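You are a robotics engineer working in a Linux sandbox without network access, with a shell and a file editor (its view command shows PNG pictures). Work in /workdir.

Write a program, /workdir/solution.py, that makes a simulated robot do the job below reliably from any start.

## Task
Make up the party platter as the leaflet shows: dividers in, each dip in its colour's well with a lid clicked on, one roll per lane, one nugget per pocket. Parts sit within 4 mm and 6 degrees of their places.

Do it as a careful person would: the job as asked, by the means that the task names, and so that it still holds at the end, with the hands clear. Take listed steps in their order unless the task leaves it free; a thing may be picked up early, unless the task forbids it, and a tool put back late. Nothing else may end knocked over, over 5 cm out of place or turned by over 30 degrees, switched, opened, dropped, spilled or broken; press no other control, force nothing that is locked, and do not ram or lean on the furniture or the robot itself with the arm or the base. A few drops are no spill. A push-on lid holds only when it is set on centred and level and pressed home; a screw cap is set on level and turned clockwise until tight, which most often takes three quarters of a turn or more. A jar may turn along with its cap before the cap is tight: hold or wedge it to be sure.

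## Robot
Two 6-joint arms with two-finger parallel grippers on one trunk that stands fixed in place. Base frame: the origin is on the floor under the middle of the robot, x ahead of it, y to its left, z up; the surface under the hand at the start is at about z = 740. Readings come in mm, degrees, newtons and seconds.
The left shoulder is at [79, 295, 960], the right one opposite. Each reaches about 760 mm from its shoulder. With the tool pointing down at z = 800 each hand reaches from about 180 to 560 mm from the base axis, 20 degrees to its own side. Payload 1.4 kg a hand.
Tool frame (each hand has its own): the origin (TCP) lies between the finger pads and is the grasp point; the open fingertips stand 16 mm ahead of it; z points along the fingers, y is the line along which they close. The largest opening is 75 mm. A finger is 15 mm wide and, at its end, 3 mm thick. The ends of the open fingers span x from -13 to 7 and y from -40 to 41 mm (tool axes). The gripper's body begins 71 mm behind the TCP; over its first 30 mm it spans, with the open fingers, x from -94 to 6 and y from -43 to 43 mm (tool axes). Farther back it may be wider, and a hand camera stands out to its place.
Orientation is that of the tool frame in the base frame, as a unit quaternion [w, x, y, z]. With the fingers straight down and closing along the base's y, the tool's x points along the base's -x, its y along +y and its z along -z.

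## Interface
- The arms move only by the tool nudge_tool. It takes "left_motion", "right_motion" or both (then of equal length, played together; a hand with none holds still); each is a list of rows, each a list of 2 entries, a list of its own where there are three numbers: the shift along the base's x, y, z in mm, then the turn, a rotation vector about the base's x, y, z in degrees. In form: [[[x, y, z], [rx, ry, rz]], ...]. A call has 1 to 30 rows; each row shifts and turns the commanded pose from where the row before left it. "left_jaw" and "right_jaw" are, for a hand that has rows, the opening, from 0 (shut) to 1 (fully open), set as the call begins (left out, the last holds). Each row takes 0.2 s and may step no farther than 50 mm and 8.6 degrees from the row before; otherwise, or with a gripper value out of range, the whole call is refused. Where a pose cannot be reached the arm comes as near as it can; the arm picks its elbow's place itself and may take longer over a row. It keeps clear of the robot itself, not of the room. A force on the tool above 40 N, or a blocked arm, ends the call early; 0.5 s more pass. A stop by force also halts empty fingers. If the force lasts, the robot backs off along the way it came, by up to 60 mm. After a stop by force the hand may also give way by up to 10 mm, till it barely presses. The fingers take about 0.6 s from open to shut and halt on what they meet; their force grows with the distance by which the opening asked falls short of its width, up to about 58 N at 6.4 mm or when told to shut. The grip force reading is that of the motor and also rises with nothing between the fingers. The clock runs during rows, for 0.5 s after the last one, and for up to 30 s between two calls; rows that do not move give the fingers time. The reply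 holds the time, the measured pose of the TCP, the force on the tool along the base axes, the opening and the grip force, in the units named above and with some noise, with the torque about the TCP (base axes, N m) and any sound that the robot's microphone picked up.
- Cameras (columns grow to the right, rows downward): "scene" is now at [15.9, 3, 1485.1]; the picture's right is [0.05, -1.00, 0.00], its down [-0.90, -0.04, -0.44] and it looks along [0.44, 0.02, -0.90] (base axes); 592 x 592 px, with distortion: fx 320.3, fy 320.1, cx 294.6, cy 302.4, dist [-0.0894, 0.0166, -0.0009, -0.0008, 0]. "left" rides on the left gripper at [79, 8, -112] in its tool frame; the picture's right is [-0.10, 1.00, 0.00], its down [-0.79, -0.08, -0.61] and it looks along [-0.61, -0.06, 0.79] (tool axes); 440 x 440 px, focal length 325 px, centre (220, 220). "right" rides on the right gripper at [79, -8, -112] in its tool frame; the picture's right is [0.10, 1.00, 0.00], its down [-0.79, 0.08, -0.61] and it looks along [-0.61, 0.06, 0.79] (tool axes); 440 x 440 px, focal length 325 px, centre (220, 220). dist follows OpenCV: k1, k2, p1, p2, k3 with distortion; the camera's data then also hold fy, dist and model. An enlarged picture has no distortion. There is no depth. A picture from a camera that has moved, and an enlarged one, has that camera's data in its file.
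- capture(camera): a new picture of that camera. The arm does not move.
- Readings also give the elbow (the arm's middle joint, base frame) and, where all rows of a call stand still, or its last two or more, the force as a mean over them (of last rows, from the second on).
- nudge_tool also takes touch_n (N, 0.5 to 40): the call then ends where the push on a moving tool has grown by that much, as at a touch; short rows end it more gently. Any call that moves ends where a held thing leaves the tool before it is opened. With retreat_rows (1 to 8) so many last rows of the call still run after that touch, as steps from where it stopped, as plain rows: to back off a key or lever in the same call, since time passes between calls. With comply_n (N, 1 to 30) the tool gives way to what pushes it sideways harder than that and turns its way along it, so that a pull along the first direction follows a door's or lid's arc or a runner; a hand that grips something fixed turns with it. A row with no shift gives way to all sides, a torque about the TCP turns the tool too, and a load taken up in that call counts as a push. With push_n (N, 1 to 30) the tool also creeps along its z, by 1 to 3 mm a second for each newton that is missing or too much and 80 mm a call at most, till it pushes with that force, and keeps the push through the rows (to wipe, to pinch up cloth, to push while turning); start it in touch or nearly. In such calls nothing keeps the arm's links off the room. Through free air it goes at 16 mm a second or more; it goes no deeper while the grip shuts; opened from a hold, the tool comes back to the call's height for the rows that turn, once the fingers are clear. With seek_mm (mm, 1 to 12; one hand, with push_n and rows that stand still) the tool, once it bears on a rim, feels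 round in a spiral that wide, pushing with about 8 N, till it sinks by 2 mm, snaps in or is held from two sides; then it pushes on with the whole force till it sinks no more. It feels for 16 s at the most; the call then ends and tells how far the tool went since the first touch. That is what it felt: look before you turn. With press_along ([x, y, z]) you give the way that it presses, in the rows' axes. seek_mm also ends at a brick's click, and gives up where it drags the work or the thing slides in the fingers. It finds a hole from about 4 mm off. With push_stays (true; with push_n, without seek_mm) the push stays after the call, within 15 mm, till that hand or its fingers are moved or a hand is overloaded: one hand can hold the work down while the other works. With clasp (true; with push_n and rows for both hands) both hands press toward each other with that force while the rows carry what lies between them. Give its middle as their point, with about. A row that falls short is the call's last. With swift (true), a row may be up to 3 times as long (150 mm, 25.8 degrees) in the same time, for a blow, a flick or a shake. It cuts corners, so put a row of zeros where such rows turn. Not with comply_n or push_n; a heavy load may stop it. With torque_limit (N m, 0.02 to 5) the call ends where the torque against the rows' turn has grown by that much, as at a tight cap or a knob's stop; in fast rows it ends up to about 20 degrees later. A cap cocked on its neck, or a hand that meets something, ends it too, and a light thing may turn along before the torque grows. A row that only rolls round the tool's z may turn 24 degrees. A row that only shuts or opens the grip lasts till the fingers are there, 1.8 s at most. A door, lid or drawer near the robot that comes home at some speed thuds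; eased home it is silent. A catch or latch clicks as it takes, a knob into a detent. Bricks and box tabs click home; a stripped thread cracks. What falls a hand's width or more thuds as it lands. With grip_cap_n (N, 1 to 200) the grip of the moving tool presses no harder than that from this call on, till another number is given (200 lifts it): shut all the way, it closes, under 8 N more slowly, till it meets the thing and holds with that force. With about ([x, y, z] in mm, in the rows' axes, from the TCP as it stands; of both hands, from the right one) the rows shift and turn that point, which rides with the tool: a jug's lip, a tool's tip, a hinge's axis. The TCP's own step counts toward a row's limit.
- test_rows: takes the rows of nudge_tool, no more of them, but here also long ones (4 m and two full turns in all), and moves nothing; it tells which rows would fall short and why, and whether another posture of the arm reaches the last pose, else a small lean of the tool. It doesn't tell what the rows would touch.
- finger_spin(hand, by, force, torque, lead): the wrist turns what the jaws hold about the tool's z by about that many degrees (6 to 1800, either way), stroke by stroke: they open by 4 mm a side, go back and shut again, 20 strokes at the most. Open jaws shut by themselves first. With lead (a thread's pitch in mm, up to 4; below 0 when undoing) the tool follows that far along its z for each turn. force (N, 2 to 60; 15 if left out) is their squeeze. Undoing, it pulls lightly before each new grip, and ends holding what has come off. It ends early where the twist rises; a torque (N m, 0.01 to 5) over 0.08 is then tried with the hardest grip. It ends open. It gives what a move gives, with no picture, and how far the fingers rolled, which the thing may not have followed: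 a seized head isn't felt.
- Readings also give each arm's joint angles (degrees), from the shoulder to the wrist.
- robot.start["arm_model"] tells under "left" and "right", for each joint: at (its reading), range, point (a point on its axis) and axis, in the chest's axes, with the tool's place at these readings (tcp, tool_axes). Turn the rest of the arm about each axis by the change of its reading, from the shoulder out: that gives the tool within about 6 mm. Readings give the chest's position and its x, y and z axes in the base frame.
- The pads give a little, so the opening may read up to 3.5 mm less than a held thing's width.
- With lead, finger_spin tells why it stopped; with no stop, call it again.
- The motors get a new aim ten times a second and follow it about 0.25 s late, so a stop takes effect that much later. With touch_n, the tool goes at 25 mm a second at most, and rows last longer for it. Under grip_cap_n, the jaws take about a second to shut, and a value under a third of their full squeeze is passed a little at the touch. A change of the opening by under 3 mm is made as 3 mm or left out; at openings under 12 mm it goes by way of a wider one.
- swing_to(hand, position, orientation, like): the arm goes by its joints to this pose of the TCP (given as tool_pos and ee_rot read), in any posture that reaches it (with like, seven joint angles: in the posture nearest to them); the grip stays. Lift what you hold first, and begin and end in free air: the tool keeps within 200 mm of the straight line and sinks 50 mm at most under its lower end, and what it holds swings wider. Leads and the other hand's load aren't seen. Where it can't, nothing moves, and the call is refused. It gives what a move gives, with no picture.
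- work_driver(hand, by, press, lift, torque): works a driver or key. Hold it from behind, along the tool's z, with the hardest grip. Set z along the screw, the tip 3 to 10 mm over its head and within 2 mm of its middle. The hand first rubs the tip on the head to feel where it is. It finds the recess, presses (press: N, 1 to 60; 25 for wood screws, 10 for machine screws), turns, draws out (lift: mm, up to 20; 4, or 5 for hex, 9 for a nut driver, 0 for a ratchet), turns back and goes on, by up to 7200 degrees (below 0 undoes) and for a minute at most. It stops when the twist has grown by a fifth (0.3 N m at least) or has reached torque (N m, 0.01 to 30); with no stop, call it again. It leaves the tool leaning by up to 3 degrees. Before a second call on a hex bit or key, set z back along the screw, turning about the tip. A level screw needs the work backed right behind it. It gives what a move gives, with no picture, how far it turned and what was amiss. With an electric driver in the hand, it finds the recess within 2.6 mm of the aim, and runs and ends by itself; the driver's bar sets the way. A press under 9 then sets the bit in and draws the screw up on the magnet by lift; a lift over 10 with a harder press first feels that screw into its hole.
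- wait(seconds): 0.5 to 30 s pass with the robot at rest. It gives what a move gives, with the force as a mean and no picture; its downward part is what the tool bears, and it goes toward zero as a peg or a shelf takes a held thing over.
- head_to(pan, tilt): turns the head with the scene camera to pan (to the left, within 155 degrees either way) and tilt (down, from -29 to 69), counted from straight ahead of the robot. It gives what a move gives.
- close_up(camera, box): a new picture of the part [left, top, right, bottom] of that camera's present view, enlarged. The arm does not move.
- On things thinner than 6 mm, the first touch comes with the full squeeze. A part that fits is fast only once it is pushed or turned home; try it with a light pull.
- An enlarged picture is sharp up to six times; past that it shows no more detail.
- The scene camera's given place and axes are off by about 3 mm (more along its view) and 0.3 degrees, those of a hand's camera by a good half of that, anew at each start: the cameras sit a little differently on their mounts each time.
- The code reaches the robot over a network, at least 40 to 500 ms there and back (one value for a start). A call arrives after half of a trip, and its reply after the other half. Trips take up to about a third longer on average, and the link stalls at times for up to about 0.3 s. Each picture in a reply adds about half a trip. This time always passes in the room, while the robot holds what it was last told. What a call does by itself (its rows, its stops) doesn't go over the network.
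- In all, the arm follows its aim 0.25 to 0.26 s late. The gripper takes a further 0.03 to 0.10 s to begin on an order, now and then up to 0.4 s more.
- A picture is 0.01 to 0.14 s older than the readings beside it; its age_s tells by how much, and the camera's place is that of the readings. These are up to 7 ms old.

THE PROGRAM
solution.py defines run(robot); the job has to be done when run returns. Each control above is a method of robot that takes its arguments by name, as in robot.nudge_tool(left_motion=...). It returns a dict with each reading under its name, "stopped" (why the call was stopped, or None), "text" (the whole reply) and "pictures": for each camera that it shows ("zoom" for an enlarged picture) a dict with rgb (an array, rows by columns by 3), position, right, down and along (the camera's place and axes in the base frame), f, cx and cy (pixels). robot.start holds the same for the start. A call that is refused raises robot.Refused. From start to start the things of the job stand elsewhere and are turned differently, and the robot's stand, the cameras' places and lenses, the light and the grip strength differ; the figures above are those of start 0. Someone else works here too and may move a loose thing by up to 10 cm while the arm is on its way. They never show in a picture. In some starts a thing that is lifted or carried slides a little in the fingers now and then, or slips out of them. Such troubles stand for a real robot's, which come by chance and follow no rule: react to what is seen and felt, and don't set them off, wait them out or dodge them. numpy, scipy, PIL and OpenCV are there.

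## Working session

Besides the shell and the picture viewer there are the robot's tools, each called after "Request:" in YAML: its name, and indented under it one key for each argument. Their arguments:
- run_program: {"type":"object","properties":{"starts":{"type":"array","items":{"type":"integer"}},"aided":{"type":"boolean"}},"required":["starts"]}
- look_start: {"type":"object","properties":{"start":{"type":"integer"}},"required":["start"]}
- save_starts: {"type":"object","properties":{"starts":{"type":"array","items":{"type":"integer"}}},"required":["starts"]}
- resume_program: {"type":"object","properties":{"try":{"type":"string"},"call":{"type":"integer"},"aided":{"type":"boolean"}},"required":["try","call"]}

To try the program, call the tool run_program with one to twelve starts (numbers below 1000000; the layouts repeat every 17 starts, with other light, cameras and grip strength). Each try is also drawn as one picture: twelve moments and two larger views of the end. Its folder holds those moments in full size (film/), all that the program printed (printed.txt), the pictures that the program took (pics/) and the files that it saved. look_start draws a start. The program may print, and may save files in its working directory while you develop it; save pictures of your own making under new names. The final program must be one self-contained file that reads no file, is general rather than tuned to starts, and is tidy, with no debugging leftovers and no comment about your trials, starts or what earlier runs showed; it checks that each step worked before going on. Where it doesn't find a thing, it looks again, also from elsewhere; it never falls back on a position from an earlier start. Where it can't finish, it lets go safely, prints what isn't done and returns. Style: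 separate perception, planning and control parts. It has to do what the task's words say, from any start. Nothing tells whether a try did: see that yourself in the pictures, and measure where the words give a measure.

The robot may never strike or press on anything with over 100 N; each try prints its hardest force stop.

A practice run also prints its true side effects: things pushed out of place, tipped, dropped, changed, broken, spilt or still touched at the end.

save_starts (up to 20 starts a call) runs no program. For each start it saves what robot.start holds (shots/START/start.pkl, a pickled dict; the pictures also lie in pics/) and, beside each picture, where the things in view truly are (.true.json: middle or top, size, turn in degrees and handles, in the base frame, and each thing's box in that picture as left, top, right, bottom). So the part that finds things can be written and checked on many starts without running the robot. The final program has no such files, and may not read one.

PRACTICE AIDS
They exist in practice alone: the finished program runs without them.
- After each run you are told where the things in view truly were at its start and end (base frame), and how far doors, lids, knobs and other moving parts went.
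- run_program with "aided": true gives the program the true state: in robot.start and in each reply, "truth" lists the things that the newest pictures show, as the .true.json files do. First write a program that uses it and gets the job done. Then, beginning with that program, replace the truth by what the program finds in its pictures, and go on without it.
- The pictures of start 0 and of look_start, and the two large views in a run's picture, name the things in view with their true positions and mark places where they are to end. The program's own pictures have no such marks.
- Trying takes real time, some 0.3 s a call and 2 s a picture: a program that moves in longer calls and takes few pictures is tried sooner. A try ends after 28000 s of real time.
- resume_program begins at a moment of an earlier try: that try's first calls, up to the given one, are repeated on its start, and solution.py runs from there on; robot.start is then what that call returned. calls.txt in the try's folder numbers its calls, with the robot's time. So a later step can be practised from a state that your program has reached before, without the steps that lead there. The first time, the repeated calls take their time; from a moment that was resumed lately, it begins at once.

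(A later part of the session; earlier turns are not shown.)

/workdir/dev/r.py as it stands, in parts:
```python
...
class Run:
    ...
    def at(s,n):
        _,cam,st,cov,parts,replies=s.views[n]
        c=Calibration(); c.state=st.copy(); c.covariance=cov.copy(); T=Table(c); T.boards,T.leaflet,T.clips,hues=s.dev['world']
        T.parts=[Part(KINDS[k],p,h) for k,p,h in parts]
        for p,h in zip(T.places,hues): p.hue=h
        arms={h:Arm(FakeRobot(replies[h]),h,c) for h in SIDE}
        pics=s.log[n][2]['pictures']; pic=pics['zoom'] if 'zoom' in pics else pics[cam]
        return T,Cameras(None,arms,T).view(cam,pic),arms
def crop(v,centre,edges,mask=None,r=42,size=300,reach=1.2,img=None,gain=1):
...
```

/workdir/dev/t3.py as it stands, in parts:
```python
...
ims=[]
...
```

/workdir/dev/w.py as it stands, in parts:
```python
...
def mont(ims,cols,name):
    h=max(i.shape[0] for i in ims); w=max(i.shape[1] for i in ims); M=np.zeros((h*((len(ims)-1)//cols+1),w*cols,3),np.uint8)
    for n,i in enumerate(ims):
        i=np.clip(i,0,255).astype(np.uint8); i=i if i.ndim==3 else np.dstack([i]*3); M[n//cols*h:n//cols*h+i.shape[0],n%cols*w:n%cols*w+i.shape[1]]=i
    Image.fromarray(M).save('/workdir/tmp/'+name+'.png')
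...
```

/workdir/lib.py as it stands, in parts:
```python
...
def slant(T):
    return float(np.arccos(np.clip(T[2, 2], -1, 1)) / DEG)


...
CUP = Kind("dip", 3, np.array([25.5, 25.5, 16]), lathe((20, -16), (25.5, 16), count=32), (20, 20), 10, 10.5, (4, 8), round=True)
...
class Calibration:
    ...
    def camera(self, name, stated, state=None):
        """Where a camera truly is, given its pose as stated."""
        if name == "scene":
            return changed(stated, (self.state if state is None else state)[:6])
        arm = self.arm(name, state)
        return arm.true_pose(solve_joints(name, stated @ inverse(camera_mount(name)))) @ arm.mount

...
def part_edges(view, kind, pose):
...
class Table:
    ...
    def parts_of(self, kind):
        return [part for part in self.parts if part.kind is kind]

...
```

Request:
run_program:
  starts: [10,11,12,13,14,15]
  aided: true

```text
start 10: the program ran to its end; ended at 1819 s after 761 calls; force stops 0; side effects: none; picture: runs/041_start10/film.png
truly, at the start (base frame, mm): party platter middle [450.0, 34.0, 755.0], turned -90.0 degrees; platter divider middle [433.0, -354.0, 767.0], turned -90.0 degrees; platter divider middle [433.0, -400.0, 767.0], turned -90.0 degrees; golden spring roll middle [300.0, 401.0, 760.0], turned -87.0 degrees; golden spring roll middle [358.0, 407.0, 760.0], turned -92.0 degrees; golden spring roll middle [416.0, 401.0, 760.0], turned -89.0 degrees; golden spring roll middle [474.0, 407.0, 760.0], turned -93.0 degrees; golden spring roll middle [532.0, 401.0, 760.0], turned -88.0 degrees; golden spring roll middle [618.0, 489.0, 758.0], turned -119.0 degrees; golden nugget middle [286.0, 274.0, 759.0], turned -74.0 degrees; golden nugget middle [358.0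, 278.0, 759.0], turned -96.0 degrees; golden nugget middle [416.0, 270.0, 759.0], turned 92.0 degrees; golden nugget middle [474.0, 278.0, 759.0], turned -87.0 degrees; golden nugget middle [632.0, 368.0, 754.0], turned -92.0 degrees; golden nugget middle [630.0, 299.0, 756.0], turned 89.0 degrees; chilli dip cup middle [423.0, -200.0, 764.0], turned -90.0 degrees
truly, at the end (base frame, mm): party platter middle [453.0, 33.0, 755.0], turned -90.0 degrees; platter divider middle [452.0, -9.0, 765.0], turned -90.0 degrees; platter divider middle [454.0, 75.0, 765.0], turned -90.0 degrees; golden spring roll middle [300.0, 401.0, 760.0], turned -87.0 degrees; golden spring roll middle [358.0, 407.0, 760.0], turned -92.0 degrees; golden spring roll middle [416.0, 401.0, 760.0], turned -89.0 degrees; golden spring roll middle [474.0, 407.0, 760.0], turned -93.0 degrees; golden spring roll middle [532.0, 401.0, 760.0], turned -88.0 degrees; golden spring roll middle [618.0, 489.0, 758.0], turned -119.0 degrees; golden nugget middle [286.0, 274.0, 759.0], turned -74.0 degrees; golden nugget middle [358.0, 278.0, 759.0], turned -96.0 degrees; golden nugget middle [416.0, 270.0, 759.0], turned 92.0 degrees; golden nugget middle [474.0, 278.0, 759.0], turned -87.0 degrees; golden nugget middle [632.0, 368.0, 754.0], turned -92.0 degrees; golden nugget middle [630.0, 299.0, 756.0], turned 89.0 degrees; chilli dip cup middle [423.0, -200.0, 764.0], turned -90.0 degrees
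dips [None, None, None]

start 11: the program ran to its end; ended at 543 s after 253 calls; force stops 0; side effects: none; picture: runs/041_start11/film.png
truly, at the start (base frame, mm): party platter middle [384.0, -8.0, 755.0], turned -89.0 degrees; platter divider middle [393.0, -404.0, 767.0], turned -90.0 degrees; platter divider middle [393.0, -450.0, 767.0], turned -90.0 degrees; golden spring roll middle [229.0, 432.0, 760.0], turned -102.0 degrees; golden spring roll middle [301.0, 379.0, 760.0], turned -94.0 degrees; golden spring roll middle [361.0, 333.0, 760.0], turned -88.0 degrees; golden spring roll middle [416.0, 375.0, 760.0], turned -95.0 degrees; golden spring roll middle [474.0, 367.0, 760.0], turned -90.0 degrees; golden spring roll middle [532.0, 370.0, 760.0], turned -93.0 degrees; golden nugget middle [226.0, 218.0, 759.0], turned -81.0 degrees; golden nugget middle [225.0, 299.0, 759.0], turned 108.0 degrees; golden nugget middle [354.0, 240.0, 759.0], turned 90.0 degrees; golden nugget middle [412.0, 246.0, 759.0], turned -89.0 degrees; golden nugget middle [525.0, 243.0, 759.0], turned -63.0 degrees; golden nugget middle [702.0, 308.0, 751.0], turned -4.0 degrees; chilli dip cup middle [344.0, -248.0, 764.0], turned 55.0 degrees
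truly, at the end (base frame, mm): party platter middle [384.0, -8.0, 755.0], turned -89.0 degrees; platter divider middle [383.0, 34.0, 765.0], turned -89.0 degrees; platter divider middle [385.0, -50.0, 765.0], turned -89.0 degrees; golden spring roll middle [229.0, 432.0, 760.0], turned -102.0 degrees; golden spring roll middle [301.0, 379.0, 760.0], turned -94.0 degrees; golden spring roll middle [361.0, 333.0, 760.0], turned -88.0 degrees; golden spring roll middle [416.0, 375.0, 760.0], turned -95.0 degrees; golden spring roll middle [474.0, 367.0, 760.0], turned -90.0 degrees; golden spring roll middle [532.0, 370.0, 760.0], turned -93.0 degrees; golden nugget middle [226.0, 218.0, 759.0], turned -81.0 degrees; golden nugget middle [225.0, 299.0, 759.0], turned 108.0 degrees; golden nugget middle [354.0, 240.0, 759.0], turned 90.0 degrees; golden nugget middle [412.0, 246.0, 759.0], turned -89.0 degrees; golden nugget middle [525.0, 243.0, 759.0], turned -63.0 degrees; golden nugget middle [702.0, 308.0, 751.0], turned -4.0 degrees; chilli dip cup middle [307.0, -10.0, 762.0], turned 65.0 degrees
dips [[2.0, 1.3], [0.7, 0.6], [1.4, 3.2]]

start 12: the program ran to its end; ended at 632 s after 285 calls; force stops 0; side effects: none; picture: runs/041_start12/film.png
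truly, at the start (base frame, mm): party platter middle [440.0, -21.0, 755.0], turned -89.0 degrees; platter divider middle [390.0, -408.0, 767.0], turned -90.0 degrees; platter divider middle [390.0, -454.0, 767.0], turned -90.0 degrees; golden spring roll middle [226.0, 400.0, 760.0], turned 99.0 degrees; golden spring roll middle [306.0, 413.0, 760.0], turned -91.0 degrees; golden spring roll middle [350.0, 353.0, 760.0], turned -90.0 degrees; golden spring roll middle [399.0, 391.0, 760.0], turned 92.0 degrees; golden spring roll middle [466.0, 352.0, 760.0], turned -89.0 degrees; golden spring roll middle [524.0, 358.0, 760.0], turned -92.0 degrees; golden nugget middle [233.0, 224.0, 759.0], turned -86.0 degrees; golden nugget middle [291.0, 231.0, 759.0], turned -97.0 degrees; golden nugget middle [354.0, 247.0, 759.0], turned 89.0 degrees; golden nugget middle [407.0, 230.0, 759.0], turned -88.0 degrees; golden nugget middle [489.0, 200.0, 759.0], turned -84.0 degrees; golden nugget middle [654.0, 243.0, 751.0], turned -153.0 degrees; chilli dip cup middle [382.0, -254.0, 764.0], turned -90.0 degrees
truly, at the end (base frame, mm): party platter middle [440.0, -21.0, 755.0], turned -89.0 degrees; platter divider middle [440.0, -63.0, 765.0], turned -89.0 degrees; platter divider middle [439.0, 21.0, 765.0], turned -89.0 degrees; golden spring roll middle [226.0, 400.0, 760.0], turned 99.0 degrees; golden spring roll middle [306.0, 413.0, 760.0], turned -91.0 degrees; golden spring roll middle [350.0, 353.0, 760.0], turned -90.0 degrees; golden spring roll middle [399.0, 391.0, 760.0], turned 92.0 degrees; golden spring roll middle [466.0, 352.0, 760.0], turned -89.0 degrees; golden spring roll middle [524.0, 358.0, 760.0], turned -92.0 degrees; golden nugget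 middle [233.0, 224.0, 759.0], turned -86.0 degrees; golden nugget middle [291.0, 231.0, 759.0], turned -97.0 degrees; golden nugget middle [354.0, 247.0, 759.0], turned 89.0 degrees; golden nugget middle [407.0, 230.0, 759.0], turned -88.0 degrees; golden nugget middle [489.0, 200.0, 759.0], turned -84.0 degrees; golden nugget middle [654.0, 243.0, 751.0], turned -153.0 degrees; chilli dip cup middle [361.0, -22.0, 762.0], turned 173.0 degrees
dips [[1.7, 2.3], [1.3, 0.8], [1.9, 0.9]]

start 13: the program ran to its end; ended at 672 s after 310 calls; force stops 0; side effects: none; picture: runs/041_start13/film.png
truly, at the start (base frame, mm): party platter middle [417.0, 22.0, 755.0], turned -89.0 degrees; platter divider middle [394.0, -361.0, 767.0], turned -90.0 degrees; platter divider middle [394.0, -407.0, 767.0], turned -90.0 degrees; golden spring roll middle [225.0, 450.0, 760.0], turned -84.0 degrees; golden spring roll middle [291.0, 421.0, 760.0], turned -91.0 degrees; golden spring roll middle [349.0, 416.0, 760.0], turned -88.0 degrees; golden spring roll middle [407.0, 423.0, 760.0], turned -92.0 degrees; golden spring roll middle [465.0, 418.0, 760.0], turned -87.0 degrees; golden spring roll middle [570.0, 487.0, 752.0], turned 106.0 degrees; golden nugget middle [217.0, 322.0, 759.0], turned 99.0 degrees; golden nugget middle [289.0, 271.0, 759.0], turned 15.0 degrees; golden nugget middle [351.0, 285.0, 759.0], turned 93.0 degrees; golden nugget middle [409.0, 294.0, 759.0], turned -86.0 degrees; golden nugget middle [600.0, 342.0, 751.0], turned 116.0 degrees; golden nugget middle [526.0, 389.0, 759.0], turned -91.0 degrees; chilli dip cup middle [383.0, -207.0, 764.0], turned -90.0 degrees
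truly, at the end (base frame, mm): party platter middle [417.0, 22.0, 755.0], turned -89.0 degrees; platter divider middle [416.0, 65.0, 765.0], turned -89.0 degrees; platter divider middle [417.0, -20.0, 765.0], turned -89.0 degrees; golden spring roll middle [225.0, 450.0, 760.0], turned -84.0 degrees; golden spring roll middle [291.0, 421.0, 760.0], turned -91.0 degrees; golden spring roll middle [349.0, 416.0, 760.0], turned -88.0 degrees; golden spring roll middle [407.0, 423.0, 760.0], turned -92.0 degrees; golden spring roll middle [465.0, 418.0, 760.0], turned -87.0 degrees; golden spring roll middle [570.0, 487.0, 752.0], turned 106.0 degrees; golden nugget middle [217.0, 322.0, 759.0], turned 99.0 degrees; golden nugget middle [289.0, 271.0, 759.0], turned 15.0 degrees; golden nugget middle [351.0, 285.0, 759.0], turned 93.0 degrees; golden nugget middle [409.0, 294.0, 759.0], turned -86.0 degrees; golden nugget middle [600.0, 342.0, 751.0], turned 116.0 degrees; golden nugget middle [526.0, 389.0, 759.0], turned -91.0 degrees; chilli dip cup middle [338.0, 22.0, 762.0], turned -44.0 degrees
dips [[0.8, 3.5], [1.9, 0.7], [2.3, 0.7]]

start 14: the program ran to its end; ended at 835 s after 333 calls; force stops 0; side effects: none; picture: runs/041_start14/film.png
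truly, at the start (base frame, mm): party platter middle [352.0, 107.0, 755.0], turned -85.0 degrees; platter divider middle [345.0, -293.0, 767.0], turned -90.0 degrees; platter divider middle [345.0, -339.0, 767.0], turned -90.0 degrees; golden spring roll middle [192.0, 492.0, 760.0], turned -85.0 degrees; golden spring roll middle [250.0, 500.0, 760.0], turned -90.0 degrees; golden spring roll middle [308.0, 495.0, 760.0], turned -87.0 degrees; golden spring roll middle [366.0, 503.0, 760.0], turned -91.0 degrees; golden spring roll middle [424.0, 499.0, 760.0], turned -86.0 degrees; golden spring roll middle [482.0, 506.0, 760.0], turned -89.0 degrees; golden nugget middle [178.0, 354.0, 759.0], turned -97.0 degrees; golden nugget middle [254.0, 371.0, 759.0], turned -94.0 degrees; golden nugget middle [312.0, 365.0, 759.0], turned 94.0 degrees; golden nugget middle [370.0, 374.0, 759.0], turned -85.0 degrees; golden nugget middle [428.0, 342.0, 759.0], turned -101.0 degrees; golden nugget middle [579.0, 420.0, 751.0], turned 125.0 degrees; chilli dip cup middle [352.0, -155.0, 764.0], turned 84.0 degrees
truly, at the end (base frame, mm): party platter middle [352.0, 108.0, 755.0], turned -85.0 degrees; platter divider middle [348.0, 150.0, 765.0], turned -85.0 degrees; platter divider middle [356.0, 66.0, 765.0], turned -85.0 degrees; golden spring roll middle [192.0, 492.0, 760.0], turned -85.0 degrees; golden spring roll middle [250.0, 500.0, 760.0], turned -90.0 degrees; golden spring roll middle [308.0, 495.0, 760.0], turned -87.0 degrees; golden spring roll middle [366.0, 503.0, 760.0], turned -91.0 degrees; golden spring roll middle [424.0, 499.0, 760.0], turned -86.0 degrees; golden spring roll middle [482.0, 506.0, 760.0], turned -89.0 degrees; golden nugget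 middle [178.0, 354.0, 759.0], turned -97.0 degrees; golden nugget middle [254.0, 371.0, 759.0], turned -94.0 degrees; golden nugget middle [312.0, 365.0, 759.0], turned 94.0 degrees; golden nugget middle [370.0, 374.0, 759.0], turned -85.0 degrees; golden nugget middle [428.0, 342.0, 759.0], turned -101.0 degrees; golden nugget middle [579.0, 420.0, 751.0], turned 125.0 degrees; chilli dip cup middle [274.0, 100.0, 762.0], turned 100.0 degrees
dips [[1.2, 1.5], None, [2.7, 2.5]]

start 15: the program ran to its end; ended at 702 s after 305 calls; force stops 0; side effects: none; picture: runs/041_start15/film.png
truly, at the start (base frame, mm): party platter middle [450.0, -66.0, 755.0], turned -90.0 degrees; platter divider middle [430.0, -460.0, 767.0], turned -88.0 degrees; platter divider middle [432.0, -506.0, 767.0], turned -88.0 degrees; golden spring roll middle [300.0, 301.0, 760.0], turned -87.0 degrees; golden spring roll middle [358.0, 307.0, 760.0], turned -92.0 degrees; golden spring roll middle [416.0, 301.0, 760.0], turned -89.0 degrees; golden spring roll middle [474.0, 307.0, 760.0], turned -93.0 degrees; golden spring roll middle [532.0, 301.0, 760.0], turned -88.0 degrees; golden spring roll middle [590.0, 307.0, 760.0], turned -91.0 degrees; golden nugget middle [296.0, 156.0, 759.0], turned -96.0 degrees; golden nugget middle [358.0, 178.0, 759.0], turned -96.0 degrees; golden nugget middle [416.0, 170.0, 759.0], turned 92.0 degrees; golden nugget middle [474.0, 178.0, 759.0], turned -87.0 degrees; golden nugget middle [554.0, 203.0, 759.0], turned -66.0 degrees; golden nugget middle [683.0, 249.0, 751.0], turned -34.0 degrees; chilli dip cup middle [413.0, -306.0, 764.0], turned -88.0 degrees
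truly, at the end (base frame, mm): party platter middle [450.0, -66.0, 755.0], turned -90.0 degrees; platter divider middle [450.0, -108.0, 765.0], turned -90.0 degrees; platter divider middle [451.0, -24.0, 765.0], turned -90.0 degrees; golden spring roll middle [300.0, 301.0, 760.0], turned -87.0 degrees; golden spring roll middle [358.0, 307.0, 760.0], turned -92.0 degrees; golden spring roll middle [416.0, 301.0, 760.0], turned -89.0 degrees; golden spring roll middle [474.0, 307.0, 760.0], turned -93.0 degrees; golden spring roll middle [532.0, 301.0, 760.0], turned -88.0 degrees; golden spring roll middle [590.0, 307.0, 760.0], turned -91.0 degrees; golden nugget middle [296.0, 156.0, 759.0], turned -96.0 degrees; golden nugget middle [358.0, 178.0, 759.0], turned -96.0 degrees; golden nugget middle [416.0, 170.0, 759.0], turned 92.0 degrees; golden nugget middle [474.0, 178.0, 759.0], turned -87.0 degrees; golden nugget middle [554.0, 203.0, 759.0], turned -66.0 degrees; golden nugget middle [683.0, 249.0, 751.0], turned -34.0 degrees; chilli dip cup middle [371.0, -65.0, 762.0], turned 170.0 degrees
dips [[1.3, 3.4], [1.6, 0.9], [1.5, 1.6]]
```

```bash
cd /workdir; ls runs/041_start10; grep -nE "SETBACK|MOVE|DROPPED|fallen|Trying|Giving" runs/041_start10/out.txt | cut -c1-220 | head -70; echo ------; grep -nE "SETBACK|MOVE|DROPPED|fallen|Trying|Giving" runs/041_start14/out.txt | cut -c1-220 | head -50
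```

```text
calls.txt
dev.pkl
film
film.png
log.pkl
out.txt
pics
printed.txt
solution.py
3:#39 t78 MOVE r divider(434,-400)->(448,76) c0.4 y0 t30 l0 a-2 g4/19/14
10:#75 t172 MOVE r divider(434,-354)->(449,-9) c0.0 y0 t15 l0 a-1 g4/19/14
18:#115 t254 MOVE l dip(284,-190)->(527,33) c1.4 y-75 t25 l0 a0 g50/65/59
22:#129 DROPPED [ 349.0 -129.9  825.0]
23:#129 SETBACK test drop (71, 78)
36:#160 fallen [(array([375.2, -70.6, 768.6]), -99, 66, -63)]
37:#160 t388 MOVE r dip(375,-70)->(300,-225)* c0.6 y90 t-10 l0 a0 g51/66/60
39:#162 t372 MOVE l dip(357,-69)->(325,-200)* c9.3 y90 t-55 l0 a0 g51/56/60
40:#166 SETBACK the dip is not where it was (30, 92)
52:#195 fallen [(array([374.6, -70.4, 768.6]), -97, 64, -64)]
53:#195 t497 MOVE r dip(374,-70)->(300,-225)* c0.5 y90 t-10 l0 a0 g51/66/60
55:#197 t481 MOVE l dip(364,-70)->(325,-200)* c6.9 y90 t-60 l0 a0 g51/66/60
56:#201 SETBACK the dip is not where it was (35, 69)
67:#228 t601 MOVE r dip(516,-199)->(449,33) c0.8 y-75 t-10 l0 a0 g50/65/56
71:#241 SETBACK the right arm was stopped: stopped in row 11 (right hand): the held thing left the tool; the commanded pose is now the measured one (70, 70)
85:#271 fallen [(array([372.0, -69.7, 773.6]), -102, 63, -64)]
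86:#271 t717 MOVE r dip(372,-69)->(300,-225)* c0.9 y90 t-10 l0 a0 g51/66/60
88:#273 t702 MOVE l dip(365,-67)->(325,-200)* c5.3 y90 t-45 l0 a0 g51/60/60
90:#277 t733 MOVE r dip(373,-63)->(300,-225)* c4.2 y90 t-45 l0 a0 g51/66/60
92:#281 t751 MOVE l dip(376,-74)->(300,-200)* c3.5 y90 t-30 l0 a0 g51/66/60
94:#285 t766 MOVE r dip(375,-64)->(300,-225)* c2.9 y90 t-30 l0 a0 g51/66/60
96:#289 t791 MOVE r dip(374,-74)->(325,-200)* c14.4 y-90 t90 l0 a0 g51/66/60
98:#291 t798 MOVE r dip(372,-68)->(527,33) c2.2 y-135 t30 l0 a0 g51/66/60
100:#293 t784 MOVE l dip(373,-74)->(527,33) c1.9 y-165 t25 l0 a0 g50/65/59
102:#297 t819 MOVE l dip(382,-72)->(527,33) c1.5 y165 t25 l0 a0 g50/65/59
122:#383 SETBACK the dip does not go in (37, 103)
141:#469 SETBACK the dip does not go in (37, 103)
160:#559 SETBACK the dip does not go in (37, 103)
165:#580 SETBACK the dip is not where it was put (30, 96)
167:#585 t1420 MOVE l dip(375,-75)->(526,33) c1.7 y-120 t25 l0 a0 g50/65/56
182:#676 SETBACK the left arm does not reach (36, 98)
185:#683 SETBACK the left arm does not reach (36, 98)
188:#688 SETBACK the left arm does not reach (36, 98)
191:#693 SETBACK the left arm does not reach (36, 98)
194:#698 SETBACK the left arm does not reach (36, 98)
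197:#703 SETBACK the left arm does not reach (36, 98)
200:#708 SETBACK the left arm does not reach (36, 98)
------
2:#65 fallen []
4:#65 t187 MOVE r divider(346,-292)->(347,150) c0.6 y0 t30 l0 a-2 g4/19/14
11:#97 t260 MOVE r divider(340,-339)->(355,64) c0.0 y0 t15 l0 a-1 g4/19/14
20:#137 t342 MOVE l dip(238,-139)->(429,113) c0.1 y30 t0 l0 a0 g50/65/59
24:#154 DROPPED [ 351.3   10.2  825.0]
25:#154 SETBACK test drop (88, 90)
38:#185 fallen [(array([361.4, -21.3, 768.6]), -77, 81, -46)]
39:#185 t489 MOVE r dip(361,-21)->(275,-150)* c3.8 y90 t-40 l0 a0 g51/60/60
46:#211 t472 MOVE l dip(282,-150)->(429,113) c0.6 y0 t15 l0 a0 g51/66/60
53:#237 t554 MOVE r dip(538,-194)->(351,107) c1.1 y15 t20 l0 a0 g50/65/59
57:#252 DROPPED [ 411.4   12.1  825.0]
58:#252 SETBACK test drop (32, 62)
61:#259 t669 MOVE r dip(350,-155)->(273,100) c0.2 y90 t0 l0 a0 g51/66/60
65:#271 SETBACK the fingers missed the dip (90, 98)
68:#276 t710 MOVE r dip(260,-154)->(273,100) c0.1 y75 t5 l0 a0 g50/65/59
72:#290 DROPPED [ 268.7    7.8  825.0]
73:#290 SETBACK test drop (84, 86)
76:#297 t758 MOVE r dip(277,31)->(273,100) c0.3 y120 t0 l0 a0 g50/65/59
83:#322 SETBACK no dip is found that can be put in (96, 103)
85:#327 SETBACK no dip is found that can be put in (96, 103)
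87:#330 SETBACK no dip is found that can be put in (96, 103)
```

View /workdir/runs/041_start10/film.png

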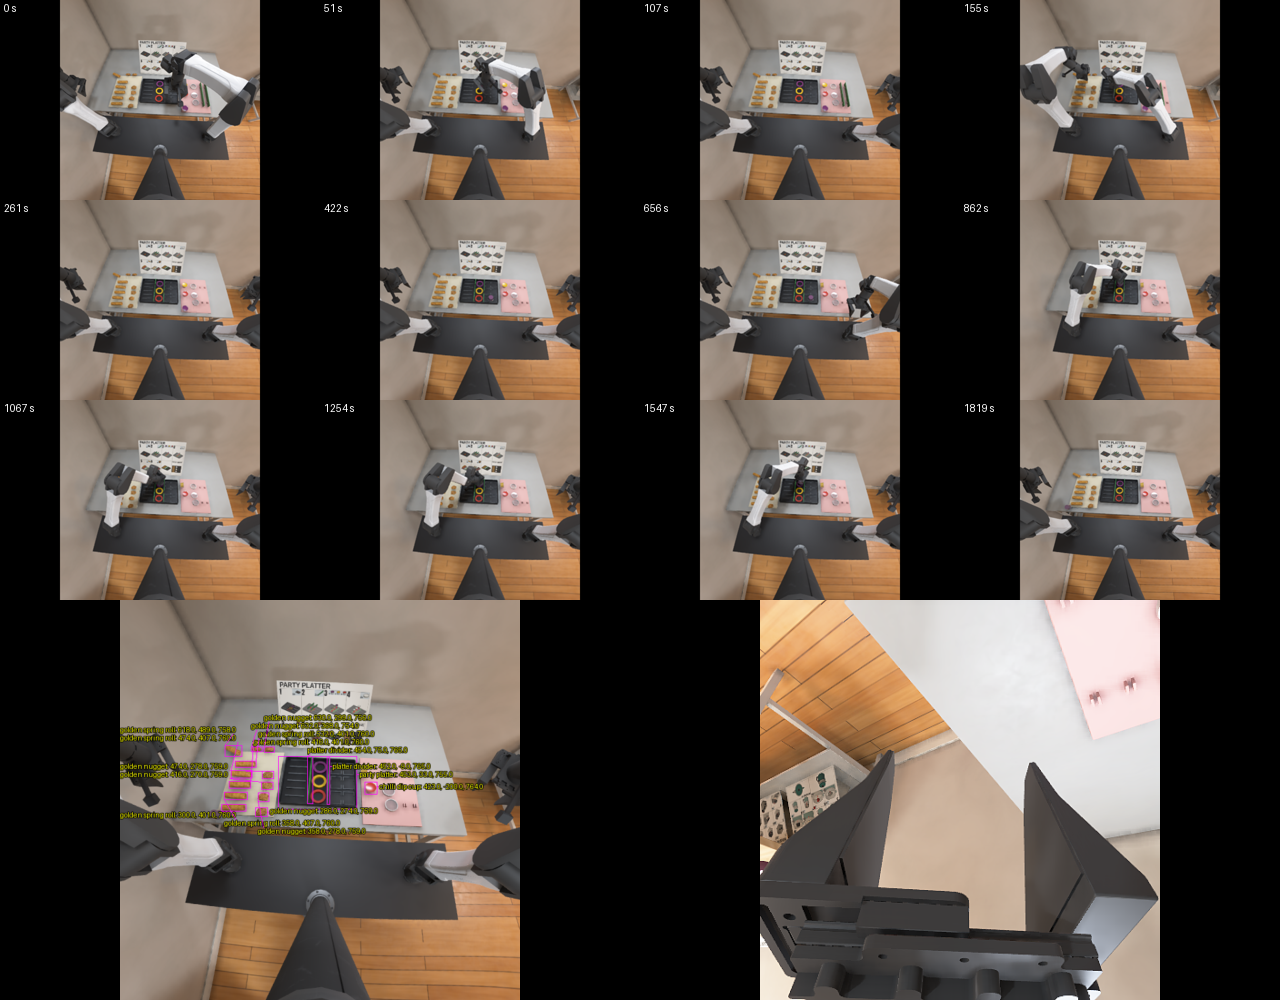

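```bash
cd /workdir && sed -n '100,125p;160,240p' runs/041_start10/out.txt | cut -c1-200; cat dev/r.py; cat dev/t3.py
```

```text
#293 t784 MOVE l dip(373,-74)->(527,33) c1.9 y-165 t25 l0 a0 g50/65/59
  seen #297 [ 8.4  1.9 -1.4 24.1 21.4 -1.3] (39, 102) 
#297 t819 MOVE l dip(382,-72)->(527,33) c1.5 y165 t25 l0 a0 g50/65/59
  seen #299 [-1.5  3.4  3.2  6.1 -3.0 -0.8] (37, 103) 
  down #306 7 miss [ 0.3  0.6  0.5  0.2  0.1 -0.1] 
  shut 43.7 10.2
  held #310 [ 6.3 -1.2 -1.0  0.0  9.4  0.2] ('dip', 34, 80) platter (117, 128) 
  down #317 7 miss [ 2.9 -3.1  8.0 -0.9 -0.6 -0.2] JAM
  held #320 [  3.3  -0.6 -11.6   3.5   3.9  -3.8] ('dip', 44, 85) platter (99, 110) 
  down #326 6 miss [ 5.2 -3.4 14.1 -1.0 -1.2 -0.0] JAM
  held #329 [-0.4  0.1  0.2  0.0  5.5  0.2] ('dip', 50, 91) platter (89, 95) 
  down #335 6 miss [ 3.9 -3.2 13.3 -1.1 -1.0  0.0] JAM
  held #338 [-1.4 -0.3  2.0 -1.1  3.5  1.2] ('dip', 56, 98) platter (79, 82) 
  down #344 6 miss [ 2.7 -1.7 11.5 -0.6 -0.8  0.1] JAM
  held #347 [-0.2  0.2 -0.1  0.8 -0.2 -1.4] ('dip', 58, 97) platter (72, 74) 
  down #353 6 miss [ 3.7 -2.3 12.5 -0.7 -1.0 -0.1] JAM
  held #356 [-0.6 -1.1  0.3  0.5  0.7 -0.2] ('dip', 53, 93) platter (70, 73) 
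  down #362 6 miss [ 3.1 -2.3 12.6 -0.6 -1.1 -0.1] JAM
  held #365 [-0.0  0.4  0.9 -0.8  0.7  0.8] ('dip', 58, 93) platter (70, 72) 
  down #372 7 miss [ 2.7 -2.6 11.5 -0.6 -0.8 -0.2] JAM
  held #375 [ 0.0 -0.4 -0.1  0.2 -0.1 -0.3] ('dip', 49, 92) platter (70, 71) 
  down #381 6 miss [ 2.2 -2.2 12.0 -0.5 -0.8 -0.1] JAM
#383 SETBACK the dip does not go in (37, 103)
  held #385 [ 0.3  0.7  0.8 -0.7  0.5  0.7] ('dip', 56, 95) platter (70, 71) 
#390 survey [2, 3, 3, 6, 6]
  held #393 [-0.3  0.3 -1.1  0.6 -0.2 -0.9] ('dip', 53, 89) platter (69, 72) 
#559 SETBACK the dip does not go in (37, 103)
  held #561 [-0.1 -0.2  0.5 -0.1 -0.0  0.3] ('dip', 46, 92) platter (44, 45) 
#566 survey [2, 3, 3, 6, 6]
  held #569 [ 1.0  3.8 -2.5 -0.5 -1.7  0.4] ('dip', 60, 100) platter (85, 89) 
  down #577 8 miss [ 1.2 -1.5  2.4 -0.4 -0.3 -0.1] 
#580 SETBACK the dip is not where it was put (30, 96)
#585 survey [2, 3, 3, 6, 6]
#585 t1420 MOVE l dip(375,-75)->(526,33) c1.7 y-120 t25 l0 a0 g50/65/56
  seen #588 [-3.2 -3.9  0.5 16.2 -5.9 -1.9] (36, 98) 
  down #596 8 miss [-0.3 -0.7  1.2 -0.0  0.0 -0.1] 
  shut 43.1 10.4
  held #600 [  4.3  -2.1 -13.3   2.5  -2.5   0.4] ('dip', 44, 82) platter (112, 123) 
  down #611 11 miss [ 2.3 -2.1 19.3 -0.4 -0.5  0.0] JAM
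  held #615 [ 1.7  0.8 -1.4  0.4  5.0  0.0] ('dip', 43, 85) platter (106, 113) 
  down #626 11 miss [ 0.9 -2.5 17.7 -0.2 -0.5 -0.1] JAM
  held #630 [  3.7   0.9 -11.8  -0.1  -1.4  -0.2] ('dip', 46, 81) platter (98, 103) 
  down #638 8 miss [ 0.9 -1.4 20.8  0.1  0.2  0.0] JAM
  held #643 [-0.4 -0.6  1.1  0.4  4.5 -0.1] ('dip', 45, 81) platter (87, 89) 
  down #654 11 miss [ 7.3 -5.2 19.4 -0.8 -1.3  0.0] JAM
  held #659 [-1.4  0.0  1.1 -0.3 -9.4 -0.2] ('dip', 46, 92) platter (91, 99) 
  down #671 12 miss [ 2.5 -2.3 19.6 -0.3 -0.7 -0.0] JAM
  held #676 [ 1.3  1.0 -2.5 -0.2 -3.9 -0.2] ('dip', 44, 81) platter (92, 104) 
#676 SETBACK the left arm does not reach (36, 98)
  held #678 [-1.8 -0.3  0.2 -0.4 -0.3  0.1] ('dip', 43, 80) platter (92, 104) 
#683 survey [2, 3, 3, 6, 6]
#683 SETBACK the left arm does not reach (36, 98)
  held #685 [ 0.7  0.0  0.2  0.1  0.1  0.0] ('dip', 6, 40) platter (458, 459) 
#688 survey [2, 3, 3, 6, 6]
#688 SETBACK the left arm does not reach (36, 98)
  held #690 [ 0.7  0.0  0.2  0.1  0.1  0.0] ('dip', 6, 40) platter (459, 459) 
#693 survey [2, 3, 3, 6, 6]
#693 SETBACK the left arm does not reach (36, 98)
  held #695 [ 0.7  0.0  0.2  0.1  0.1  0.0] ('dip', 6, 40) platter (459, 459) 
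#698 survey [2, 3, 3, 6, 6]
#698 SETBACK the left arm does not reach (36, 98)
  held #700 [ 0.7  0.0  0.1  0.1  0.1  0.0] ('dip', 6, 40) platter (459, 459) 
#703 survey [2, 3, 3, 6, 6]
#703 SETBACK the left arm does not reach (36, 98)
  held #705 [ 0.7  0.0  0.1  0.1  0.1  0.0] ('dip', 5, 39) platter (459, 459) 
#708 survey [2, 3, 3, 6, 6]
#708 SETBACK the left arm does not reach (36, 98)
  held #710 [ 0.7  0.0  0.1  0.1  0.1  0.0] ('dip', 5, 39) platter (459, 459) 
#713 survey [2, 3, 3, 6, 6]
  down #758 45 miss [-1.3 -1.0 28.9 -0.5  0.5  0.0] JAM
real 796 s
import sys; sys.path[:0]=['/workdir/dev','/workdir']
from w import *
class FakeRobot:
    def __init__(s,start): s.start=start
class Run:
    def __init__(s,name):
        import glob; d=min(glob.glob("/workdir/runs/%s*"%name),key=len); s.dir=d
        s.log=pickle.load(open(d+'/log.pkl','rb')); s.dev=pickle.load(open(d+'/dev.pkl','rb')); s.views={v[0]:v for v in s.dev['views']}
    def at(s,n):
        _,cam,st,cov,parts,replies=s.views[n]
        c=Calibration(); c.state=st.copy(); c.covariance=cov.copy(); T=Table(c); T.boards,T.leaflet,T.clips,hues=s.dev['world']
        T.parts=[Part(KINDS[k],p,h) for k,p,h in parts]
        for p,h in zip(T.places,hues): p.hue=h
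        arms={h:Arm(FakeRobot(replies[h]),h,c) for h in SIDE}
        pics=s.log[n][2]['pictures']; pic=pics['zoom'] if 'zoom' in pics else pics[cam]
        return T,Cameras(None,arms,T).view(cam,pic),arms
def crop(v,centre,edges,mask=None,r=42,size=300,reach=1.2,img=None,gain=1):
    u=v.project(centre); s=v.scale(centre)*r; k=size/(2*s)
    img=v.rgb if img is None else img
    M=np.array([[k,0,size/2-k*(u[0]-.5)],[0,k,size/2-k*(u[1]-.5)]]); im=(cv2.warpAffine(img.astype(np.float32),M,(size,size),flags=cv2.INTER_CUBIC)*gain).clip(0,255).astype(np.uint8).copy()
    if im.ndim==2: im=np.dstack([im]*3).copy()
    for e in edges:
        if not len(e.points): continue
        o,vis,f=find_edges(v,e,reach,mask); uv=(v.project(e.points)-u)*k+size/2
        for a,b,c,d in zip(uv,o,vis,f): cv2.circle(im,tuple(int(x) for x in a),1,(0,255,0) if d and abs(b)<.9 else (255,0,0) if c else (0,0,255),-1)
    return im
def nearest(T,xy,kind=None): return min([p for p in T.parts if kind in(None,p.kind)],key=lambda p:norm(p.centre[:2]-xy))
from r import *
import re
ims=[]
for s in sys.argv[2:]:
    R=Run(sys.argv[1]+'_start'+s+'/' if 0 else sys.argv[1]+'_start'+s) if s not in('15','3','6','9','12') else None
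    import glob
    d='/workdir/runs/%s_start%s'%(sys.argv[1],s)
    R=Run.__new__(Run); R.dir=d; R.log=pickle.load(open(d+'/log.pkl','rb')); R.dev=pickle.load(open(d+'/dev.pkl','rb')); R.views={v[0]:v for v in R.dev['views']}
    for n,c in re.findall(r'#(\d+) DROPPED \[(.*)\]',open(d+'/out.txt').read()):
        n=int(n); c=np.array(c.split(),float); c[2]=765
        ks=[k for k in sorted(R.views) if k>n and R.views[k][1]=='scene'][:3]
        best=None
        for k in ks:
            T,v,a=R.at(k); u=v.project(c); m=min(*u,*(np.array(v.covered.shape[::-1])-u))
            if best is None or m>best[0]: best=(m,k,v)
        ims.append(crop(best[2],c,[],None,85,250)); cv2.putText(ims[-1],'%s #%d'%(s,best[1]),(5,20),0,.6,(255,255,0),2)
mont(ims,6,'a')
```

```bash
cd /workdir/dev && cat > t8.py <<'E'
from r import *
R=Run('041_start10'); ims=[]
for n in (135,160,166,271,277,293,297,299,310,320,338,585,588,600):
    n=min(k for k in R.views if k>=n); T,v,a=R.at(n)
    ps=[p for p in T.parts_of(CUP) if p.hue<-30]
    c=ps[0].centre if ps else np.array([375,-70,768.])
    if n==135: c=np.array([375,-70,768.])
    e=part_edges(v,CUP,ps[0].pose) if ps else []
    ims.append(crop(v,c,e,None,60,250)); cv2.putText(ims[-1],'#%d %s %s'%(n,v.camera[0],round(slant(ps[0].pose)) if ps else ''),(5,20),0,.6,(255,255,0),2)
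mont(ims,5,'a')
E
python3 t8.py; python3 t3.py 041 10 11 12 13 14 15 && cp ../tmp/a.png ../tmp/b.png; python3 t8.py
```

```text
(no output)
```

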